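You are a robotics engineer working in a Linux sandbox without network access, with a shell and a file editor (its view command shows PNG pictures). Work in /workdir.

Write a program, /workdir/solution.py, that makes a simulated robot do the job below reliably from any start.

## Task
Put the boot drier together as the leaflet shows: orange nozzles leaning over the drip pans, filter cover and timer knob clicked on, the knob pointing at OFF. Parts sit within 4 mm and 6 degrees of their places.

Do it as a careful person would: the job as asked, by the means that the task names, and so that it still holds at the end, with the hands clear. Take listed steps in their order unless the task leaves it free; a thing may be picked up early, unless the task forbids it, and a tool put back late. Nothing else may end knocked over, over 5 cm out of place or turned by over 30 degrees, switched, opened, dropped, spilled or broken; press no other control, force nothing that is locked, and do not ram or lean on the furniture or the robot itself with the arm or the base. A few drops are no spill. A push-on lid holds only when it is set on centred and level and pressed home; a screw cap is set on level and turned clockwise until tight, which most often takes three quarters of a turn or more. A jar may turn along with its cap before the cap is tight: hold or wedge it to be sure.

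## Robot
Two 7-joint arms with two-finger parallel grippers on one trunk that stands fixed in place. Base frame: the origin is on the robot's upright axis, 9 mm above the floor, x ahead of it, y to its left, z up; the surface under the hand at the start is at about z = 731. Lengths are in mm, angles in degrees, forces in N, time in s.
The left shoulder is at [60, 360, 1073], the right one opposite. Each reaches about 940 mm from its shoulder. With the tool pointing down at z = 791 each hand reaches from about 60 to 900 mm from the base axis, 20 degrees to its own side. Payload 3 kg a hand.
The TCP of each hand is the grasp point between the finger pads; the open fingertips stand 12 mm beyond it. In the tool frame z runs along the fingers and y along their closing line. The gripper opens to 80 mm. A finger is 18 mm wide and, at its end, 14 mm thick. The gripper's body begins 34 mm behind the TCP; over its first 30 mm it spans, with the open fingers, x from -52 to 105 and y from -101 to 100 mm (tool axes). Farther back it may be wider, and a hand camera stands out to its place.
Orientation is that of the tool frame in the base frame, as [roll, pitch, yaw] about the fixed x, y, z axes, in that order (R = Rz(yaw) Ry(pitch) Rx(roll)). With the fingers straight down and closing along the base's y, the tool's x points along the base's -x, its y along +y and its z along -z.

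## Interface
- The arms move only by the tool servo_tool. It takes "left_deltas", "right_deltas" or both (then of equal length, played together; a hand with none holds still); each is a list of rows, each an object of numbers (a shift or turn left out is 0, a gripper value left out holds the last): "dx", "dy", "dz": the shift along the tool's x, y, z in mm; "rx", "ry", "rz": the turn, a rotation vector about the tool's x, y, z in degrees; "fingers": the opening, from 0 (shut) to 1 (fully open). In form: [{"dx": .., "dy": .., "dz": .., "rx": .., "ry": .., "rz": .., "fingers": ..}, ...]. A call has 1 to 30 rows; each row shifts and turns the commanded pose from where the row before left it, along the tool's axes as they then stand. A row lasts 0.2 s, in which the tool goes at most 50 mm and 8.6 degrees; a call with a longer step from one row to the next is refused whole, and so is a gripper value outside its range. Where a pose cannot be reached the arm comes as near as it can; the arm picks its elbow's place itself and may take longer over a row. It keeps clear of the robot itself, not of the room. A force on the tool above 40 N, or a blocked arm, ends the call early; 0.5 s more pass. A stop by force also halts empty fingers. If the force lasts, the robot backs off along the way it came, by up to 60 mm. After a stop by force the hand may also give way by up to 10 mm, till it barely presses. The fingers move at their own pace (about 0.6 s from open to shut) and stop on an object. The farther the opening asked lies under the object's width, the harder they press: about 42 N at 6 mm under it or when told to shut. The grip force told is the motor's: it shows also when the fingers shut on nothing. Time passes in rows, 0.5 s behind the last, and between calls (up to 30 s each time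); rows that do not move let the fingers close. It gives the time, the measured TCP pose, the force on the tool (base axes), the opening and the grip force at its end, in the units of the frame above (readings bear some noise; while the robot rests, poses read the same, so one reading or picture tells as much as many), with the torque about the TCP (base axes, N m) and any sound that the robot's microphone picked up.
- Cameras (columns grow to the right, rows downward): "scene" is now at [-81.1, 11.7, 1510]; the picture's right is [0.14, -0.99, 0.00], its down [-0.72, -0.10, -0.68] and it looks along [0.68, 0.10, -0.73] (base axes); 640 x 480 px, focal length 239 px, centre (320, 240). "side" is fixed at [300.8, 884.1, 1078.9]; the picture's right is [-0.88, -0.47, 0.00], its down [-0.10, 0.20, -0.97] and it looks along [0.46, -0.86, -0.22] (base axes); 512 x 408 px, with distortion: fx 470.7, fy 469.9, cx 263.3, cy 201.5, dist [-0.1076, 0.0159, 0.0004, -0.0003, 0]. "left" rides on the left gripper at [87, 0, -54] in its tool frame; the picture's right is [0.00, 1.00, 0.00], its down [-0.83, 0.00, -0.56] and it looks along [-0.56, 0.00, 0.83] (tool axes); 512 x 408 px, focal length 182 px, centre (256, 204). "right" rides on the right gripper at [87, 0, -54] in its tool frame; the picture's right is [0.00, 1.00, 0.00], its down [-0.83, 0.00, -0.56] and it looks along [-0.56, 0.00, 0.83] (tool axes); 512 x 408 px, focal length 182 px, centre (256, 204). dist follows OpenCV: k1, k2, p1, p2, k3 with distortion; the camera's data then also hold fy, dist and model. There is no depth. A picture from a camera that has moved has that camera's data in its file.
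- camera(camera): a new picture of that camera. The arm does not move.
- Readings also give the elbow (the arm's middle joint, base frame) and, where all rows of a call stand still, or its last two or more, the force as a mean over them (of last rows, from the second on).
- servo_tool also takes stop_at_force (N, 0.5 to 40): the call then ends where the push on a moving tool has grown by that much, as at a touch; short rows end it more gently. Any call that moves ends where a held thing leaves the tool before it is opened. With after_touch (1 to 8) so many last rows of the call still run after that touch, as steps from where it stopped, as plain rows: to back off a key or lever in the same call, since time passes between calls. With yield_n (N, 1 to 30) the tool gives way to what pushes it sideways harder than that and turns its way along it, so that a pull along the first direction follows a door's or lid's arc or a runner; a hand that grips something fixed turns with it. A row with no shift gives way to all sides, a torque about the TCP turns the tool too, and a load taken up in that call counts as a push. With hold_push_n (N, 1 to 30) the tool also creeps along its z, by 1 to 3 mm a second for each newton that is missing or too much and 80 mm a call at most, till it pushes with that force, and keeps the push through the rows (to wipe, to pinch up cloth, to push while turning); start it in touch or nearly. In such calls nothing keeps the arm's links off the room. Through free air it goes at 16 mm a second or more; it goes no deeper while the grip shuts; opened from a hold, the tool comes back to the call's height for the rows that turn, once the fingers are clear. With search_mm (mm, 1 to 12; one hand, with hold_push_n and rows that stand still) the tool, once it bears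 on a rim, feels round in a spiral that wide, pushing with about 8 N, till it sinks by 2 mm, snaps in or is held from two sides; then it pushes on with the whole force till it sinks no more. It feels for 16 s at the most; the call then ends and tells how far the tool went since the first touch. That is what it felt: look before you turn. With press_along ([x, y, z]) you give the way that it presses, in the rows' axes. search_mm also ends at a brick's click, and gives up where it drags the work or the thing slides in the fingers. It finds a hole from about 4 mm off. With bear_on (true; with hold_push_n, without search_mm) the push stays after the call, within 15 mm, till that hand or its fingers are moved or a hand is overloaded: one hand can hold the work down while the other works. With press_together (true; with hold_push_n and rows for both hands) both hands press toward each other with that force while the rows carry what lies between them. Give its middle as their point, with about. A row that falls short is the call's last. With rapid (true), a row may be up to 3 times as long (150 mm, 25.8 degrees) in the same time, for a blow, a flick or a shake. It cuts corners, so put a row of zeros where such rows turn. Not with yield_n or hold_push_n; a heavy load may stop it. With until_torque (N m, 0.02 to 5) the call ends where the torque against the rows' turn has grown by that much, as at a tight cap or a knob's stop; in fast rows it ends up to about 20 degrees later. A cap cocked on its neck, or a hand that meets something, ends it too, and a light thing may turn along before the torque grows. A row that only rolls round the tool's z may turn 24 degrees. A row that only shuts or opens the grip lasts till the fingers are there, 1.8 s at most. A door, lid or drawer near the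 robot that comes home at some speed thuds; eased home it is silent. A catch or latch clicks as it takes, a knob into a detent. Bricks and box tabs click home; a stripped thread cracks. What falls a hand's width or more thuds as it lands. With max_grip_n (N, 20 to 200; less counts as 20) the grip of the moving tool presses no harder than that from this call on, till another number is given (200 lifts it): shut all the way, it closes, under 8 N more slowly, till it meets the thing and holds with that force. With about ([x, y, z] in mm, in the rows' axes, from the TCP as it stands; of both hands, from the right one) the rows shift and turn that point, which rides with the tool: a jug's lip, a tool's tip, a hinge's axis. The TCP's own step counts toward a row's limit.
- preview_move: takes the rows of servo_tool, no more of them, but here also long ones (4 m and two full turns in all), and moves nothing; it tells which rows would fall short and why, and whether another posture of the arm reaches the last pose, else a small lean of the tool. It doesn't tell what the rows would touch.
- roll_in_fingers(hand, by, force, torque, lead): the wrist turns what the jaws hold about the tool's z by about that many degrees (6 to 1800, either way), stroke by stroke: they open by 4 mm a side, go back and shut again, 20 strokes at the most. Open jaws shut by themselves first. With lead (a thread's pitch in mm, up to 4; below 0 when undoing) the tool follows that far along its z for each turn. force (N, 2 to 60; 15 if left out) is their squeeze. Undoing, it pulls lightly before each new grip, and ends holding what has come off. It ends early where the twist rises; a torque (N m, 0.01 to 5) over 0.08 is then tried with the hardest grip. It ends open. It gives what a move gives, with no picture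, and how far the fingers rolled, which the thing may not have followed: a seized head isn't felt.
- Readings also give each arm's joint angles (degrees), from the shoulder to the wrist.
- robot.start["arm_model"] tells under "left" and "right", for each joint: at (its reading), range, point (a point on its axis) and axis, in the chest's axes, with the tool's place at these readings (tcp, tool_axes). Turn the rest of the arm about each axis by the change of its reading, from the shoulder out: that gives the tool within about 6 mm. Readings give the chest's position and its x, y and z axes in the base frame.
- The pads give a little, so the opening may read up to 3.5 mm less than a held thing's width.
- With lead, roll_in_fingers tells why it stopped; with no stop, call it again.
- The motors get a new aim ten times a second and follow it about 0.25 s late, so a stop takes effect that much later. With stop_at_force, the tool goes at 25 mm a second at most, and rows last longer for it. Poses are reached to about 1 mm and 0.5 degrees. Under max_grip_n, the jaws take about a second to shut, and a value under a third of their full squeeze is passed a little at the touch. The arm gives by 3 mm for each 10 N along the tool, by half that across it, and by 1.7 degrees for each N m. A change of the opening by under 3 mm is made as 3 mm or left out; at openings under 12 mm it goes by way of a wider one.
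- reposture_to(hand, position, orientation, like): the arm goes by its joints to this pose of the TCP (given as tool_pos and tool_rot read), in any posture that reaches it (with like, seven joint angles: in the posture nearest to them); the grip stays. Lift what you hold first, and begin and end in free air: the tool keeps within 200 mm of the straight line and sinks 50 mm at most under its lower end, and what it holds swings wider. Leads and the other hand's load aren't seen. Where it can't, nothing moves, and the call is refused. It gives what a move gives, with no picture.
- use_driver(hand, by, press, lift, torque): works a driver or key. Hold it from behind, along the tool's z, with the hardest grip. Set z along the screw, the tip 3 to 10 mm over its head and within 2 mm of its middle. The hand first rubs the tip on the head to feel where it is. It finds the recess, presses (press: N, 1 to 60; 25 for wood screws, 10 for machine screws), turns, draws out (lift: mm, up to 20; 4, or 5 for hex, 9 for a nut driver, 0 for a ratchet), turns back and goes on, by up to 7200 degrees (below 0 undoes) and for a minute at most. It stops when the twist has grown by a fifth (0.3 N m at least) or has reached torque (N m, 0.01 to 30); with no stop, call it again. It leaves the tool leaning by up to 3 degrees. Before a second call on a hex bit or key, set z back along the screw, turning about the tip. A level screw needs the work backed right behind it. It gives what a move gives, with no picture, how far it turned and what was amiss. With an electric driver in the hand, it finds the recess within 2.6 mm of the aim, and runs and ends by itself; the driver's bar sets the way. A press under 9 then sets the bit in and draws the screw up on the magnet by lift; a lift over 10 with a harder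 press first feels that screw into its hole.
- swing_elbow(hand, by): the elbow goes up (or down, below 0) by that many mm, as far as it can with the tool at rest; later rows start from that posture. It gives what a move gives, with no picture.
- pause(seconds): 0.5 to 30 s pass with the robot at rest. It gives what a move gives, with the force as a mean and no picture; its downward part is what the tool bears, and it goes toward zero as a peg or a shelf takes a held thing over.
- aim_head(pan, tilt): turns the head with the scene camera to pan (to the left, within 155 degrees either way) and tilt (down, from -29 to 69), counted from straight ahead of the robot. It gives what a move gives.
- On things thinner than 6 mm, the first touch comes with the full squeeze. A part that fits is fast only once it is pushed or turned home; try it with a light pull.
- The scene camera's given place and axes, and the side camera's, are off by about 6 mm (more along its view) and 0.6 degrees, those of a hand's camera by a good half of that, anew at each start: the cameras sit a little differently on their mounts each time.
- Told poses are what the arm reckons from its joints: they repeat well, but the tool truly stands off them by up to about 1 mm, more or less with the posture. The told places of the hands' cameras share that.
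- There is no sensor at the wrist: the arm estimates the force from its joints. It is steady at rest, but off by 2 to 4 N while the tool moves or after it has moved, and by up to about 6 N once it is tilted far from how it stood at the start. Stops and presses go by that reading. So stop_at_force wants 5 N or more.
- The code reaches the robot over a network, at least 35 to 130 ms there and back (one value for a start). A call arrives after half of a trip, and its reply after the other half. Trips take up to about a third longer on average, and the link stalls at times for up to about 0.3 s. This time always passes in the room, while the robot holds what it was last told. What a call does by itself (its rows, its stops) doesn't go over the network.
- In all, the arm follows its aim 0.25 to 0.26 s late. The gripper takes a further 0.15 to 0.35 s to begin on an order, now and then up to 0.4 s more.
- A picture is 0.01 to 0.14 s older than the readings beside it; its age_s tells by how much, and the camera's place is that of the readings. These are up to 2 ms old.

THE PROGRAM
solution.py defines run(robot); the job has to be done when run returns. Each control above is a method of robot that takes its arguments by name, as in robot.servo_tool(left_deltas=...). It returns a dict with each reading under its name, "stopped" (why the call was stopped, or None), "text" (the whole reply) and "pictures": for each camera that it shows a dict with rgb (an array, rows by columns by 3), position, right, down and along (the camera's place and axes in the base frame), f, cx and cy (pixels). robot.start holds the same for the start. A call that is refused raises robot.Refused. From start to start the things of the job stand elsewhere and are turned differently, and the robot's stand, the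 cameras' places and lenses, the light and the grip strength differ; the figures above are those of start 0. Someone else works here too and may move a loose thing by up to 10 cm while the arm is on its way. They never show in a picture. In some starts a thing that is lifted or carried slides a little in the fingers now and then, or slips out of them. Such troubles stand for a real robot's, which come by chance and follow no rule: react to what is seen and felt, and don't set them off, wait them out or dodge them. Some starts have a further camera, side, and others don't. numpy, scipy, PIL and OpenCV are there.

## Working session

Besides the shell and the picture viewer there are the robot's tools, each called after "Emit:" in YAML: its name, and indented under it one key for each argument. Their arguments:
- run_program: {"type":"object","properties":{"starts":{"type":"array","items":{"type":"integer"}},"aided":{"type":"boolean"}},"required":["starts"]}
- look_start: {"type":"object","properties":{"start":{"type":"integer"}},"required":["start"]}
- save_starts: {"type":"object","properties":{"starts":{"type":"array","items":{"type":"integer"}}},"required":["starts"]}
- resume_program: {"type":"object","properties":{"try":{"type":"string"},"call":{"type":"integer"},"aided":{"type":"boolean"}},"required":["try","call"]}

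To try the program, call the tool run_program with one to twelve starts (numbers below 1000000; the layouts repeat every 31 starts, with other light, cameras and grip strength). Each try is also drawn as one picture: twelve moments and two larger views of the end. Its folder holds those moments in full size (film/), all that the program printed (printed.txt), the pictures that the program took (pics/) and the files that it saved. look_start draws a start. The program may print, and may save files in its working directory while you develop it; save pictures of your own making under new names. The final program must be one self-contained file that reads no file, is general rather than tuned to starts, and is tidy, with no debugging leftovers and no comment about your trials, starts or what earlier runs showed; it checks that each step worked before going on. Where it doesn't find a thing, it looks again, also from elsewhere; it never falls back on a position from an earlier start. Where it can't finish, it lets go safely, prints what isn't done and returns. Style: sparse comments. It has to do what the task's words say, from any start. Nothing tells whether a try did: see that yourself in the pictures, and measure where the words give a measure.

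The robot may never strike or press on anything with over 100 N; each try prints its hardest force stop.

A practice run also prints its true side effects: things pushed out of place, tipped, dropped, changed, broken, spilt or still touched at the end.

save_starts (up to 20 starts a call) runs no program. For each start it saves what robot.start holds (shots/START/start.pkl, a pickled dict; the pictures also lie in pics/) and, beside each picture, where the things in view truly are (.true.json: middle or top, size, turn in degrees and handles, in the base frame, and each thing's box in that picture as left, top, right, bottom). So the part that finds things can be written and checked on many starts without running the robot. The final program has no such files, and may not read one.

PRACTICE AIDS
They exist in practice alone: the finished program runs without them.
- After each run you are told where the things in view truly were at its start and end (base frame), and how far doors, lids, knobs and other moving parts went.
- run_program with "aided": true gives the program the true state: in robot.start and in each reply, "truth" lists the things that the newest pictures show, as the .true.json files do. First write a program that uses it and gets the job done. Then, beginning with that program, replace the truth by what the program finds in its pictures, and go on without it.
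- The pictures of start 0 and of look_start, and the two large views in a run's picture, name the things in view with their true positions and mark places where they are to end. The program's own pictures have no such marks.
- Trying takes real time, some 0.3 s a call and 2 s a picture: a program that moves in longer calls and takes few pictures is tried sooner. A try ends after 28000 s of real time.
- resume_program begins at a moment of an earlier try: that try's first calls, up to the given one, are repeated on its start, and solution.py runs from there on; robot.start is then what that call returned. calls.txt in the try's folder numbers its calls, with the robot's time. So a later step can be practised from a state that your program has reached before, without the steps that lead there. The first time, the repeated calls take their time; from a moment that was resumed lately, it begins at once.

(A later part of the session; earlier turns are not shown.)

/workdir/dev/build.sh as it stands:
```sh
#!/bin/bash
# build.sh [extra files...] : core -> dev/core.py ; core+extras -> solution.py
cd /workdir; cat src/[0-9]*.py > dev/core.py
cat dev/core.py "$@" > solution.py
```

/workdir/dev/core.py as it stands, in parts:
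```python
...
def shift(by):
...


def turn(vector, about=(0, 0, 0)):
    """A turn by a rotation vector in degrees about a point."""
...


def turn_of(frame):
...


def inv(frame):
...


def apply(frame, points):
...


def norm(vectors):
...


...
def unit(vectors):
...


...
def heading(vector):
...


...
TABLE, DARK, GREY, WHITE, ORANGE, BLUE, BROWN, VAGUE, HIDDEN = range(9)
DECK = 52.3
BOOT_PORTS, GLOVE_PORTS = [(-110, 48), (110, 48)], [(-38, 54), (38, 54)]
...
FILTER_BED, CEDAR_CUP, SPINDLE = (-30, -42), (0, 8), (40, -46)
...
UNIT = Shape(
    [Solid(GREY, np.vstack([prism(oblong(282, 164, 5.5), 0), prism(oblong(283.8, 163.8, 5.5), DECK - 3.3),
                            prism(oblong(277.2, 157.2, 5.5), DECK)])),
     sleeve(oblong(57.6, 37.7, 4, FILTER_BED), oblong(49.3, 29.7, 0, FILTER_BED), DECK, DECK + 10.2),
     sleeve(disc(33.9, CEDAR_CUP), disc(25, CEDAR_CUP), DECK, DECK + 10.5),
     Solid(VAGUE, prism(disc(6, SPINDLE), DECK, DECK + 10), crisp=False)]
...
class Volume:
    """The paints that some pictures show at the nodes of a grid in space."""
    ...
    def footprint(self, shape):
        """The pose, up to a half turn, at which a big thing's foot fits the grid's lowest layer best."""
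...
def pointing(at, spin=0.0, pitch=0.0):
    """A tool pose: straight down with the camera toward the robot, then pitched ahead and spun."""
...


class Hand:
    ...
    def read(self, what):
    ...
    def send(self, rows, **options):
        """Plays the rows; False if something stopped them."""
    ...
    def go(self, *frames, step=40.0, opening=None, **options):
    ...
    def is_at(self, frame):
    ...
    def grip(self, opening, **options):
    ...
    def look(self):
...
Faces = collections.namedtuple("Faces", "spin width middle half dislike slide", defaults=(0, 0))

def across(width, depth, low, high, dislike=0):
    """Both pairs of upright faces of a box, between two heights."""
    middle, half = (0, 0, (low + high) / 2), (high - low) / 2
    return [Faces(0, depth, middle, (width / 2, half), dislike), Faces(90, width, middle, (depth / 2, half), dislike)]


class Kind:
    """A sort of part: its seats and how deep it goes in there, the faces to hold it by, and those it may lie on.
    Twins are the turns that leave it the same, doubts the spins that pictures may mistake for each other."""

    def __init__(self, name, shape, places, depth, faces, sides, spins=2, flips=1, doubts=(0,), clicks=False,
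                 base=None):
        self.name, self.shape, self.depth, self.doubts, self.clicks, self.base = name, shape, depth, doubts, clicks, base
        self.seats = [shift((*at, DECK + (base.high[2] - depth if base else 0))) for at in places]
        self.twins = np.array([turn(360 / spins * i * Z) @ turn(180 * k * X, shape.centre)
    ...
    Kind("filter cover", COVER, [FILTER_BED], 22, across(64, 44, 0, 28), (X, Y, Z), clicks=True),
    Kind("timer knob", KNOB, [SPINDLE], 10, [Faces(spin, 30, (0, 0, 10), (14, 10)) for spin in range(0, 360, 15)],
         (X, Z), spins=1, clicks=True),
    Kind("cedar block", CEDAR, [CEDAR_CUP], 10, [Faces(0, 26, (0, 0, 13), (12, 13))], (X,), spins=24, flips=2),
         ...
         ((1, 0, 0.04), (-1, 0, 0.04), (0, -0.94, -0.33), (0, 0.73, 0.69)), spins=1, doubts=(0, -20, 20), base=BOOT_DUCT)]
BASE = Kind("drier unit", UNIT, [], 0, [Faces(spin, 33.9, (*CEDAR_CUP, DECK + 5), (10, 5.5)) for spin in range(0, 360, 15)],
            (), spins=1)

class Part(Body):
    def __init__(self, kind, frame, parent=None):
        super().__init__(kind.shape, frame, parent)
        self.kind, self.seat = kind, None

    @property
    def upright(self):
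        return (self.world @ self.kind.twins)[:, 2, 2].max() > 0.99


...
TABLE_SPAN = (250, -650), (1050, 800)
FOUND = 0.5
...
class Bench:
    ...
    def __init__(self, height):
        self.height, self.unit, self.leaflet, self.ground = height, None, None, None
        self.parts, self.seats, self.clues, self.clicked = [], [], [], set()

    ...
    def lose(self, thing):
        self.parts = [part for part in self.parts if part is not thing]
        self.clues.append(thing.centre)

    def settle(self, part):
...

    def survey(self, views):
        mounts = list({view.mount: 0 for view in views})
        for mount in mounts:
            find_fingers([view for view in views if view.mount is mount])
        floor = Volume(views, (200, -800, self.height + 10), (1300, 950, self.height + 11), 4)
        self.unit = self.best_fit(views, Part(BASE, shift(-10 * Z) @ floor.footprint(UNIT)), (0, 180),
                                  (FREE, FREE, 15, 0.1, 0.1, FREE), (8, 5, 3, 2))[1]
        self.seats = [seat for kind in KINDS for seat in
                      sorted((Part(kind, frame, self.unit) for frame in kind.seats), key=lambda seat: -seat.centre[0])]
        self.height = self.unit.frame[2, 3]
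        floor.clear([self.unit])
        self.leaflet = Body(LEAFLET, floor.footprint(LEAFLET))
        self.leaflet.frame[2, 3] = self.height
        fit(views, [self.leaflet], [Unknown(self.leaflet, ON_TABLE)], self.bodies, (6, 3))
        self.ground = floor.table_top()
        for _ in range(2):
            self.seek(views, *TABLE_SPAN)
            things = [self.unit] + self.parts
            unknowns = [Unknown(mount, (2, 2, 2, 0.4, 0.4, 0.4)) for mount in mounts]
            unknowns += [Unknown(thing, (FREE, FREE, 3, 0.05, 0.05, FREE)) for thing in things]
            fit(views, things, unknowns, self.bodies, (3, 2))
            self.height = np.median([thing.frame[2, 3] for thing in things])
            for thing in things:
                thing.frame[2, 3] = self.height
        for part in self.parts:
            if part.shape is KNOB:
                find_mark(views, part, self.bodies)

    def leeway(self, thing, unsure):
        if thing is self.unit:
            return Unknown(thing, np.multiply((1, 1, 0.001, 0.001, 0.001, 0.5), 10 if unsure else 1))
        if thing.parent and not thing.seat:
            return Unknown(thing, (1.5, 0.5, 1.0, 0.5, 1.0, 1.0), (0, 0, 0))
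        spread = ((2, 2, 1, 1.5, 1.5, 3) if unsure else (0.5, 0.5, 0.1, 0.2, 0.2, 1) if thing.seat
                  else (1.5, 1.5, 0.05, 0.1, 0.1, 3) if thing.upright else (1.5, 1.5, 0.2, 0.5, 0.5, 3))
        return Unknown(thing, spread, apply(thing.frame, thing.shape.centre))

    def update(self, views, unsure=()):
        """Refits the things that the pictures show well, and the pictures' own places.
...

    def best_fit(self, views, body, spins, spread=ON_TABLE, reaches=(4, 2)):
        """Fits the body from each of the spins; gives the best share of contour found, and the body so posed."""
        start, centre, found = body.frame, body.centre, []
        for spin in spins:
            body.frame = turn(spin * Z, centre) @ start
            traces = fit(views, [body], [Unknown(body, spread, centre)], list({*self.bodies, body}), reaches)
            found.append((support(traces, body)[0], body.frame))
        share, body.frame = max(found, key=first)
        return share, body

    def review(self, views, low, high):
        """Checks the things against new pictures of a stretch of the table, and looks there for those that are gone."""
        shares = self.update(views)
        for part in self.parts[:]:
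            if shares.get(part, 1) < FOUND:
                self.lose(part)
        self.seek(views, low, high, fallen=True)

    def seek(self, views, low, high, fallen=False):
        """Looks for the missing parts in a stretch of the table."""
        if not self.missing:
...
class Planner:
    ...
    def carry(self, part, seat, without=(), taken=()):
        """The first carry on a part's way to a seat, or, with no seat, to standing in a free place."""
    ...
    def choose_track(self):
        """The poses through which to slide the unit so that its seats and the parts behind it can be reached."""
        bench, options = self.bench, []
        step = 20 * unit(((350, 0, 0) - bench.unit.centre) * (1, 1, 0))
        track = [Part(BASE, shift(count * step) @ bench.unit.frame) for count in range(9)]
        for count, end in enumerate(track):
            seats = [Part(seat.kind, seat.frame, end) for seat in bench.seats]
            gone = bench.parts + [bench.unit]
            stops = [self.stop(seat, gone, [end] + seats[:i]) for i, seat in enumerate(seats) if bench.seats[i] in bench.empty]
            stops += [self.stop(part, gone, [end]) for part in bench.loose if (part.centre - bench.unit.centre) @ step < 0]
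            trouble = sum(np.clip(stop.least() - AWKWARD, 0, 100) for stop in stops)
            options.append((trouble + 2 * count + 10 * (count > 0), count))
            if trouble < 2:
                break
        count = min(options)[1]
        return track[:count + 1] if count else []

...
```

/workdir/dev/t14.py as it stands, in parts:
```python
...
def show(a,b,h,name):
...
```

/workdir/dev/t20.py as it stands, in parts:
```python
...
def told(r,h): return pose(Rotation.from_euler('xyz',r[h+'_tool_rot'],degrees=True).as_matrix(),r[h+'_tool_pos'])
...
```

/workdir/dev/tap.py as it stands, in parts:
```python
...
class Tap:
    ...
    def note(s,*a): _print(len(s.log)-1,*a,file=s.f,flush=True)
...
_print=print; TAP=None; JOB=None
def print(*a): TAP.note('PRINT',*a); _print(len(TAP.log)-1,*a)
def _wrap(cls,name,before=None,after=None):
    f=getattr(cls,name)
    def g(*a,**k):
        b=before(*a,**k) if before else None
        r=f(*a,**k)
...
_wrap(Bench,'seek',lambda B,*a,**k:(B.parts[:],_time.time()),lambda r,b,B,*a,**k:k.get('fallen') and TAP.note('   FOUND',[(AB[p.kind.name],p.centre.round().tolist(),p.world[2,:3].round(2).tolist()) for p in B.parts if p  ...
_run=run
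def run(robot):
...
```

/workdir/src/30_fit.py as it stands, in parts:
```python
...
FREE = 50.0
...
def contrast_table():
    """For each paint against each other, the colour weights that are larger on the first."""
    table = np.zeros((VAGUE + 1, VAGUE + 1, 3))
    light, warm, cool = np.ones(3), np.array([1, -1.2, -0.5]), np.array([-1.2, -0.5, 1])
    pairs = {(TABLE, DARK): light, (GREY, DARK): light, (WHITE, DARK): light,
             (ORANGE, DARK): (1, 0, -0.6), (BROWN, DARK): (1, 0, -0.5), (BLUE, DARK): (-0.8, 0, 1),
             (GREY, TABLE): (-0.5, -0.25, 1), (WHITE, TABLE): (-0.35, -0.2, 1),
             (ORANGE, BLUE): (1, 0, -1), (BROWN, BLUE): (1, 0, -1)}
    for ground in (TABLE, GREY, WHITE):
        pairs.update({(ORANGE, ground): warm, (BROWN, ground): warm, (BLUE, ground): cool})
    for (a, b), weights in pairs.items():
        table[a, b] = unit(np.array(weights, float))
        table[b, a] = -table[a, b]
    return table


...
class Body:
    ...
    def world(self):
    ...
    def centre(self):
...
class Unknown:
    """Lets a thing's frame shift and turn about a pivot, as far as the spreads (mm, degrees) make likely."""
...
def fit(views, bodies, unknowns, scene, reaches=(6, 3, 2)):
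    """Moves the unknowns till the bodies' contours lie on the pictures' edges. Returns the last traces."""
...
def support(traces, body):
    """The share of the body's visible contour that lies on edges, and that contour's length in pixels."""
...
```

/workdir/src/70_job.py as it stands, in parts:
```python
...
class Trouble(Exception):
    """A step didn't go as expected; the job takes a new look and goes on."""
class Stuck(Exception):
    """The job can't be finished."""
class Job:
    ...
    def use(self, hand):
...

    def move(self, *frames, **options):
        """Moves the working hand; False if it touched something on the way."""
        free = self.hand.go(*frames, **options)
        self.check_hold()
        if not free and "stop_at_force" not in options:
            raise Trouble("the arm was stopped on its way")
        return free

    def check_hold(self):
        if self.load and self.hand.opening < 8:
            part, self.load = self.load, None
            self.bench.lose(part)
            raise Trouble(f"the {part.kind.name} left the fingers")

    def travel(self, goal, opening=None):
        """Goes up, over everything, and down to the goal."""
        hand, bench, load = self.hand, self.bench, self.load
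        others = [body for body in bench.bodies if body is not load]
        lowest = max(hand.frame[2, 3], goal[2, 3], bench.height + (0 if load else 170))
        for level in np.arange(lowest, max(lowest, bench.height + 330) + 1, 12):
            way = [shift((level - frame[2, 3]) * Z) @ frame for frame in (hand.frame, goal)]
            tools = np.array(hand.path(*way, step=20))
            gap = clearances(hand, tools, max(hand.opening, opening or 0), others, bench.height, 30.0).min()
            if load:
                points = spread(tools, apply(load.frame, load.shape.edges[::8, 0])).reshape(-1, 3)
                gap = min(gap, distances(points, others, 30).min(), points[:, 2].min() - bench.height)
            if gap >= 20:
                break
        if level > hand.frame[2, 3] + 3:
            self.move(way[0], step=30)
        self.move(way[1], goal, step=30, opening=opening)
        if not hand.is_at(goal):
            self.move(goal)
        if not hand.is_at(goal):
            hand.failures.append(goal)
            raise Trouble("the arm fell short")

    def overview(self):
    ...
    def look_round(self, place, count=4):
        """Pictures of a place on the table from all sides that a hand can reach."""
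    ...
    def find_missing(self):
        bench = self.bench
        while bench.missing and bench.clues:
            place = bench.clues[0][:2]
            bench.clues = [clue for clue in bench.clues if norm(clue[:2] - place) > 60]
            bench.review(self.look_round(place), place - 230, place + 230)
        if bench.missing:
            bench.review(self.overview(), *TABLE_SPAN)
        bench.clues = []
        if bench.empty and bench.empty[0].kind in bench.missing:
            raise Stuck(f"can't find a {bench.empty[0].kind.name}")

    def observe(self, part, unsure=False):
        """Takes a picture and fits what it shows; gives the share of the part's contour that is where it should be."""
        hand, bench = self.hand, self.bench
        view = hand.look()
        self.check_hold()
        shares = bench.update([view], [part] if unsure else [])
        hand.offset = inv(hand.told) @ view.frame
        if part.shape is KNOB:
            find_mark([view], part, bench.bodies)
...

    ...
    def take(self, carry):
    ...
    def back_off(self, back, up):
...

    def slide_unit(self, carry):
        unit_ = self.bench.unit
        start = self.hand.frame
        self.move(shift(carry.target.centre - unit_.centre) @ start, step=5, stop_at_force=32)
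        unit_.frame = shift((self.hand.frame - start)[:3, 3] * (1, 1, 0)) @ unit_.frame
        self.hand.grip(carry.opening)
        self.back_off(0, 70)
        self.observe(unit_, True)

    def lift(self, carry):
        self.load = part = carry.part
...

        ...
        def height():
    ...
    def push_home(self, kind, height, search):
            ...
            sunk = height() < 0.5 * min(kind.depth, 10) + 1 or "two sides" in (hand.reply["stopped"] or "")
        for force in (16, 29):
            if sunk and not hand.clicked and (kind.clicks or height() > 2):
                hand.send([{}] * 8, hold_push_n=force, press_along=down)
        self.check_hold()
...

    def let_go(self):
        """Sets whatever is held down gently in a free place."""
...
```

View /workdir/pics/k.png

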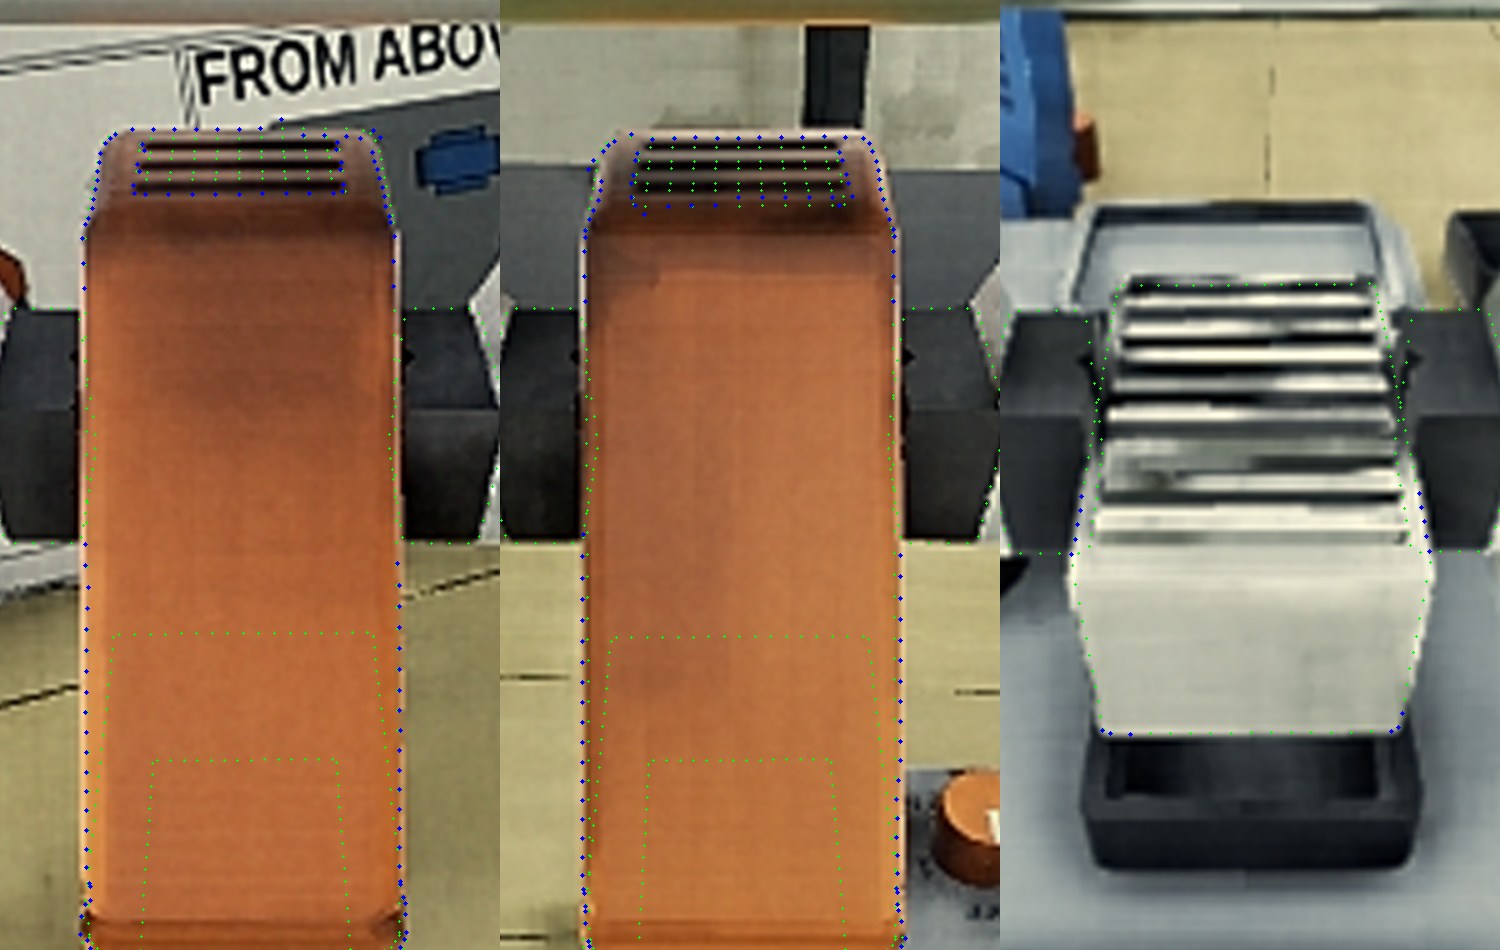

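```bash
cd /workdir && export OMP_NUM_THREADS=1; cat > dev/sub.py <<'E'
def sub(f,a,b):
    import glob
    if not f.startswith(('src','dev')): f=glob.glob(f'src/{f}*')[0]
    s=open(f).read(); assert s.count(a)==1,(f,a,s.count(a)); open(f,'w').write(s.replace(a,b))
def between(f,a,b,new):
    import glob
    if not f.startswith(('src','dev')): f=glob.glob(f'src/{f}*')[0]
    s=open(f).read(); i=s.index(a); j=s.index(b,i+1) if b else len(s); open(f,'w').write(s[:i]+new+s[j:])
E
PYTHONPATH=dev python - <<'E'
from sub import *
between('45','BASE = Kind','\n\nclass Part','''BASE = Kind("drier unit", UNIT, [], 0, [faces._replace(middle=(*port, DECK + 7.5)) for port in GLOVE_PORTS
                                        for faces in across(23.7, 19.7, 0, 15, spins=4)], (), spins=1)
''')
between('45','def across','class Kind','''def across(width, depth, low, high, dislike=0, spins=2):
    """The pairs of upright faces of a box, between two heights."""
    sizes = [(depth, width), (width, depth)] * 2
    return [Faces(90 * i, gap, (0, 0, (low + high) / 2), (length / 2, (high - low) / 2), dislike)
            for i, (gap, length) in enumerate(sizes[:spins])]


''')
sub('45','''[Faces(spin, 30, (0, 0, 10), (14, 10)) for spin in range(0, 360, 15)],
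         (X, Z)''','''
         [Faces(spin, 30, (0, 0, 10), (14, 10), abs(spin % 180 - 90) / 25) for spin in range(0, 360, 15)],
         (X, Z)''')
sub('45','[SPINDLE], 10, \n','[SPINDLE], 10,\n')
sub('30','''(WHITE, TABLE): (-0.35, -0.2, 1),''','''(WHITE, TABLE): (-0.35, -0.2, 1), (WHITE, GREY): (1, 0.6, 0),''')
sub('50','''Unknown(thing, (1.5, 0.5, 1.0, 0.5, 1.0, 1.0), (0, 0, 0))''','''Unknown(thing, (1, 0.3, 0.08, 0.15, 0.04, 0.3), (0, 0, 0))''')
sub('50','''    def best_fit(self''','''    def refit_slid(self, view, part, before, share):
        """Fits a held part afresh in case it has slid in the fingers; gives the better share of contour found."""
        found = [(share + 0.04, part.frame)]
        for sag, swing in itertools.product((0, 5, 10), (0, -12, 12)):
            part.frame = shift(-sag * view.frame[2, :3]) @ turn(swing * Y) @ before
            unknown = Unknown(part, (1.5, 0.3, 3, 0.3, 0.7, 0.5), (0, 0, 0))
            share = support(fit([view], [part], [unknown], self.bodies, (7, 4, 2, 1.5)), part)[0]
            found.append((share - abs(turn_of(part.frame @ inv(before))[1]) / 150, part.frame))
        share, part.frame = max(found, key=first)
        return share

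    def find_unit(self, views, floor):
        """Fits the unit from where it was and from where its colours show; gives the share of contour found."""
        frame = floor.footprint(UNIT)
        frame[2, 3] = self.unit.frame[2, 3]
        found = []
        for self.unit.frame in (self.unit.frame, frame, frame @ turn(180 * Z)):
            share = self.best_fit(views, self.unit, (0,), (FREE, FREE, 0.01, 0.01, 0.01, FREE), (12, 8, 5, 3, 2))[0]
            found.append((share, self.unit.frame))
        self.unit.frame = max(found, key=first)[1]

    def best_fit(self''')
sub('50',''' and from where its colours show; gives the share of contour found."""''',''' and from where its colours show."""''')
sub('50','''        shares = self.update(views)
        for part in self.parts[:]:
            if shares.get(part, 1) < FOUND:
''','''        shares = self.update(views)
        if shares.get(self.unit, 1) < FOUND:
            self.find_unit(views, self.floor(views))
            shares = self.update(views)
        self.unit_lost = shares.get(self.unit, 1) < FOUND
        for part in self.loose if self.unit_lost else self.parts:
            if shares.get(part, 1) < FOUND:
''')
sub('50','''        floor = Volume(views, (200, -800, self.height + 10), (1300, 950, self.height + 11), 4)
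''','''        floor = self.floor(views)
''')
sub('50','''    def survey(self''','''    def floor(self, views):
        return Volume(views, (200, -800, self.height + 10), (1300, 950, self.height + 11), 4)

    def survey(self''')
sub('50','''self.clicked = [], [], [], set()''','''self.clicked, self.unit_lost = [], [], [], set(), False''')
sub('70','''        while bench.missing and bench.clues:''','''        while (bench.missing or bench.unit_lost) and bench.clues:''')
sub('70','''        if bench.missing:
            bench.review(self.overview(), *TABLE_SPAN)
        bench.clues = []
''','''        if bench.missing or bench.unit_lost:
            bench.review(self.overview(), *TABLE_SPAN)
        bench.clues = []
        if bench.unit_lost:
            raise Stuck("can't find the drier unit")
''')
sub('50','''        self.clues.append(thing.centre)
''','''        self.unit_lost |= thing is self.unit
        self.clues.append(thing.centre)
''')
between('70','    def move(self','    def check_hold','''    def move(self, *frames, **options):
        """Moves the working hand through free air."""
        for way in (frames, frames[-1:]):
            if not self.feel(*way, **options):
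                raise Trouble("the arm was stopped on its way")
            if self.hand.is_at(frames[-1]):
                return True
        return False

    def feel(self, *frames, **options):
        """Moves the working hand; False if it touched something on the way."""
        free = self.hand.go(*frames, **options)
        self.check_hold()
        return free

''')
sub('70','''        self.move(way[1], goal, step=30, opening=opening)
        if not hand.is_at(goal):
            self.move(goal)
        if not hand.is_at(goal):
''','''        if not self.move(way[1], goal, step=30, opening=opening):
''')
import re
s=open('src/70_job.py').read()
s='\n'.join(l.replace('self.move(','self.feel(') if 'stop_at_force' in l else l for l in s.split('\n')); open('src/70_job.py','w').write(s)
between('70','    def slide_unit','    def lift','''    def slide_unit(self, carry):
        base, start = carry.part, self.hand.frame
        self.feel(shift(carry.target.centre - base.centre) @ start, step=4, stop_at_force=28)
        base.frame = shift((self.hand.frame - start)[:3, 3] * (1, 1, 0)) @ base.frame
        self.hand.grip(carry.opening)
        self.back_off(0, 70)
        if self.observe(base, True) < FOUND:
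            self.bench.lose(base)

''')
sub('70','''        shares = bench.update([view], [part] if unsure else [])
''','''        before = part.frame
        shares = bench.update([view], [part] if unsure else [])
        if self.load in shares and (shares[part] < 0.72 or norm((part.frame - before)[:3, 3]) > 1.2):
            shares[part] = bench.refit_slid(view, part, before, shares[part])
''')
sub('70','''        for force in (16, 29):
            if sunk and not hand.clicked and (kind.clicks or height() > 2):
''','''        for force, slack in ((15, 2), (29, 3.2)):
            if sunk and not hand.clicked and (kind.clicks or height() > slack):
''')
sub('65','''[end]) for part in bench.loose if''','''[end] + seats[:3]) for part in bench.loose if''')
sub('65','''for count in range(9)]
        for count, end in enumerate(track):''','''for count in range(10)]
        for count, end in enumerate(track[:-1]):''')
sub('65','''track[:count + 1] if count''','''track[:count + 2] if count''')
sub('65','''step = 20 * unit(''','''step = 18 * unit(''')
sub('dev/tap.py','_run=run','''_wrap(Bench,'refit_slid',None,lambda r,b,B,v,p,f,s:TAP.note('   SLID? %.2f -> %.2f'%(s,r),(p.frame@inv(f))[:3,3].round(1),turn_of(p.frame@inv(f)).round(1)))
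_fm=find_mark
def find_mark(views,knob,scene):
    f=knob.frame; r=_fm(views,knob,scene); TAP.note('   mark %.2f %.1f'%(r,turn_of(inv(f)@knob.frame)[2]),'yaw %.1f'%heading(knob.world[:3,0]),[t['yaw'] for t in TAP.truth or [] if t['name']=='timer knob']); return r
_run=run''')
sub('dev/tap.py',"def print(*a): TAP.note('PRINT',*a); _print(len(TAP.log)-1,*a)","""_n=[0]
def print(*a):
    TAP.note('PRINT',*a); _n[0]+=1
    if _n[0]<8 or 'Gave' in str(a[0]): _print(len(TAP.log)-1,str(a[0])[:90])
    if _n[0]==25: raise Stuck('dev limit')""")
E
cat > dev/x_drop.py <<'E'
# experiment: knob turn after snap; drop parts and look at them; drag by the top
def work(self):
    B=self.bench; rng=np.random.default_rng(int(B.height*1000+self.hand.told[0,3]*10))
    for h in self.hands: h.go(h.rest)
    B.survey(self.overview())
    names=['filter cover','drip pan','air filter','timer knob','cedar block','glove duct','boot duct','glove paddle','boot nozzle','drip pan','boot nozzle','glove paddle']
    done=[]
    for n in names:
      try:
        ps=[p for p in B.loose if p.kind.name==n and p not in done and p.upright]
        c=next(filter(None,(self.planner.carry(p,None) for p in ps)),None)
        if not c: continue
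        self.use(c.hand); self.take(c); self.lift(c); p=self.load; h=self.hand
        tool=c.target.world@inv(p.frame); tilt=rng.choice([50,60,70]) if p.kind.flat else 25
        goal=pointing(np.r_[tool[:2,3],B.height+(rng.choice([70,100]) if p.kind.flat else 120)],heading(tool[:3,3]-h.shoulder),tilt)
        self.travel(goal); self.load=None; B.lose(p); h.grip(80); TAP.note('DROP',n)
        before=B.parts[:]; place=B.clues[-1][:2]; B.clues=[]; B.review(self.look_round(place),place-230,place+230)
        TAP.note('   truth',[(t['centre'],t['yaw'],t['tilt']) for t in TAP.truth if t['name']==n])
        new=[q for q in B.parts if q not in before]; done+=new
        for q in new[:1]:
            if n in('cedar block','glove duct','boot duct','glove paddle','boot nozzle','air filter'):
                top=np.r_[q.centre[:2],apply(q.world,q.shape.corners)[:,2].max()+10]; h=self.hand
                t=pointing(top,heading(top-h.shoulder)); self.travel(shift(30*Z)@t,0); self.feel(shift(-20*Z)@t,step=3,stop_at_force=6)
                f=h.frame; h.send([{'dx':3}]*14,hold_push_n=6); TAP.note('   DRAG',n,(h.frame-f)[:3,3].round(1),h.read('ft_force')); d=(h.frame-f)[:3,3]*(1,1,0); self.back_off(0,60); h.look()
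                TAP.note('   truth',[(t['centre'],t['yaw'],t['tilt']) for t in TAP.truth if t['name']==n]); q.frame=shift(d)@q.frame
      except Trouble as t: TAP.note('T',t); self.let_go(); B.clues=[]
Job.work=work
E
dev/build.sh dev/tap.py dev/x_drop.py; python dev/t19.py 28 12 14 18 5
```

```text
28 [UNIT 10 d54] 9 2 9 22 12 12 6 2 1 0 2 1 4 3 9s
12 [co 10 d325] [gd 1 d263] [UNIT 11 d108] 9 3 9 8 16 12 0 0 0 0 19 2 16 4 12s
14 [fi 4 d374] [UNIT 15 d71] 11 2 10 7 22 13 1 30t 1 0 26 1 22 3 8s
18 [co 0 d227] [UNIT 10 d107] 11 2 13 7 19 12 0 6 0 1 20 2 16 4 11s
 5 [co 0 d157] [UNIT 10 d36] 14 1 17 9 14 12 0 1 1 12 8 1 8 3 8s
```

Emit:
run_program:
  starts: [1,26]
  aided: true

```text
start 1: the program ran to its end; ended at 178 s after 108 calls; force stops 0; side effects: none; picture: runs/012_start1/film.png
truly, at the start (base frame, mm): drier unit middle [648.0, 77.0, 779.0], turned -88.0 degrees; boot duct middle [590.0, 364.0, 791.0], turned -127.0 degrees; boot nozzle middle [733.0, 275.0, 789.0], turned -127.0 degrees; glove duct middle [493.0, 148.0, 771.0], turned -8.0 degrees; glove paddle middle [857.0, 304.0, 790.0], turned 118.0 degrees; drip pan middle [478.0, 217.0, 753.0], turned -102.0 degrees; boot duct middle [826.0, 91.0, 791.0], turned 128.0 degrees; boot nozzle middle [807.0, -181.0, 789.0], turned 69.0 degrees; glove duct middle [807.0, -46.0, 771.0], turned -105.0 degrees; glove paddle middle [696.0, -187.0, 790.0], turned -47.0 degrees; drip pan middle [512.0, -154.0, 753.0], turned -84.0 degrees; air filter middle [424.0, 87.0, 755.0], turned 22.0 degrees; cedar block middle [411.0, -126.0, 757.0], turned 77.0 degrees; filter cover middle [484.0, 11.0, 758.0], turned -73.0 degrees; timer knob middle [699.0, -269.0, 754.0],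 turned 18.0 degrees; leaflet middle [1000.0, -169.0, 876.0], turned -90.0 degrees
truly, at the end (base frame, mm): drier unit middle [648.0, 77.0, 779.0], turned -88.0 degrees; boot duct middle [590.0, 364.0, 791.0], turned -127.0 degrees; boot nozzle middle [733.0, 275.0, 789.0], turned -127.0 degrees; glove duct middle [339.0, 325.0, 757.0], turned 138.0 degrees; glove paddle middle [857.0, 304.0, 790.0], turned 118.0 degrees; drip pan middle [478.0, 217.0, 753.0], turned -102.0 degrees; boot duct middle [826.0, 91.0, 791.0], turned 128.0 degrees; boot nozzle middle [807.0, -181.0, 789.0], turned 69.0 degrees; glove duct middle [807.0, -46.0, 771.0], turned -105.0 degrees; glove paddle middle [696.0, -187.0, 790.0], turned -47.0 degrees; drip pan middle [512.0, -154.0, 753.0], turned -84.0 degrees; air filter middle [424.0, 87.0, 755.0], turned 22.0 degrees; cedar block middle [411.0, -126.0, 757.0], turned 77.0 degrees; filter cover middle [362.0, 219.0, 758.0], turned -60.0 degrees; timer knob middle [699.0, -269.0, 754.0], turned 18.0 degrees; splash guard middle [595.0, -849.0, 755.0], turned -90.0 degrees
44 the arm fell short
Traceback (most recent call last):
  File "solution.py", line 1610, in run
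    try: _run(TAP)
         ~~~~^^^^^
  File "solution.py", line 1559, in run
    job.travel(job.hand.rest)
    ~~~~~~~~~~^^^^^^^^^^^^^^^
  File "solution.py", line 1361, in travel
    raise Trouble("the arm fell short")
<run_path>.Trouble: the arm fell short

start 26: the program ran to its end; ended at 368 s after 195 calls; force stops 0; side effects: bd paddle2 on the floor; picture: runs/012_start26/film.png
truly, at the start (base frame, mm): drier unit middle [717.0, 116.0, 771.0], turned -97.0 degrees; boot duct middle [864.0, 96.0, 783.0], turned -4.0 degrees; boot nozzle middle [772.0, 360.0, 780.0], turned 16.0 degrees; glove duct middle [894.0, 303.0, 763.0], turned 43.0 degrees; glove paddle middle [711.0, 331.0, 781.0], turned -98.0 degrees; drip pan middle [548.0, 320.0, 744.0], turned 24.0 degrees; boot duct middle [659.0, -77.0, 783.0], turned 103.0 degrees; boot nozzle middle [701.0, -198.0, 780.0], turned -106.0 degrees; glove duct middle [572.0, 35.0, 763.0], turned 110.0 degrees; glove paddle middle [702.0, -322.0, 781.0], turned 72.0 degrees; drip pan middle [574.0, -98.0, 744.0], turned -84.0 degrees; air filter middle [536.0, 163.0, 746.0], turned -32.0 degrees; cedar block middle [449.0, 47.0, 748.0], turned 95.0 degrees; filter cover middle [565.0, 99.0, 749.0], turned 175.0 degrees; timer knob middle [561.0, -241.0, 745.0], turned 79.0 degrees
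truly, at the end (base frame, mm): drier unit middle [717.0, 116.0, 771.0], turned -97.0 degrees; boot duct middle [367.0, 136.0, 752.0], turned 163.0 degrees; boot nozzle middle [772.0, 360.0, 780.0], turned 16.0 degrees; glove duct middle [435.0, 226.0, 748.0], turned 76.0 degrees; glove paddle middle [711.0, 331.0, 781.0], turned -98.0 degrees; drip pan middle [383.0, 263.0, 744.0], turned -12.0 degrees; boot duct middle [659.0, -77.0, 783.0], turned 103.0 degrees; boot nozzle middle [701.0, -198.0, 780.0], turned -106.0 degrees; glove duct middle [572.0, 35.0, 763.0], turned 110.0 degrees; glove paddle middle [184.0, -454.0, 7.0], turned 141.0 degrees; drip pan middle [574.0, -98.0, 744.0], turned -84.0 degrees; air filter middle [592.0, 187.0, 746.0], turned 12.0 degrees; cedar block middle [546.0, 20.0, 748.0], turned 30.0 degrees; filter cover middle [398.0, 202.0, 767.0], turned -137.0 degrees; timer knob middle [561.0, -241.0, 745.0], turned 79.0 degrees
44 the arm fell short
62 the arm fell short
82 the arm fell short
103 the arm fell short
Traceback (most recent call last):
  File "solution.py", line 1610, in run
    try: _run(TAP)
         ~~~~^^^^^
  File "solution.py", line 1559, in run
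    job.travel(job.hand.rest)
    ~~~~~~~~~~^^^^^^^^^^^^^^^
  File "solution.py", line 1361, in travel
    raise Trouble("the arm fell short")
<run_path>.Trouble: the arm fell short
```

```bash
cd /workdir && ls && wc -l src/*.py dev/*.py
```

```text
dev
old
pics
runs
shots
solution.py
src
start0
   185 src/10_geometry.py
    62 src/20_shapes.py
   254 src/30_fit.py
   111 src/35_seek.py
   104 src/40_arm.py
    80 src/45_kinds.py
   198 src/50_bench.py
   169 src/60_plan.py
   117 src/65_planner.py
   279 src/70_job.py
    34 dev/base0.py
    49 dev/calib.py
     7 dev/calls.py
  1559 dev/core.py
    43 dev/d.py
    18 dev/iso.py
    25 dev/lay.py
    16 dev/mont.py
   110 dev/shapefit.py
    11 dev/show1.py
     8 dev/sub.py
    13 dev/t1.py
     9 dev/t10.py
    17 dev/t11.py
    35 dev/t12.py
    17 dev/t13.py
    15 dev/t14.py
    15 dev/t15.py
    15 dev/t16.py
     7 dev/t17.py
    14 dev/t18.py
    15 dev/t19.py
    23 dev/t2.py
    19 dev/t20.py
    15 dev/t21.py
    26 dev/t3.py
    14 dev/t4.py
    18 dev/t5.py
    13 dev/t6.py
    16 dev/t7.py
    16 dev/t8.py
    27 dev/t9.py
    11 dev/tab.py
    53 dev/tap.py
    39 dev/util.py
    27 dev/x_drop.py
    68 dev/x_seat.py
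    10 dev/x_survey.py
  4006 total
```

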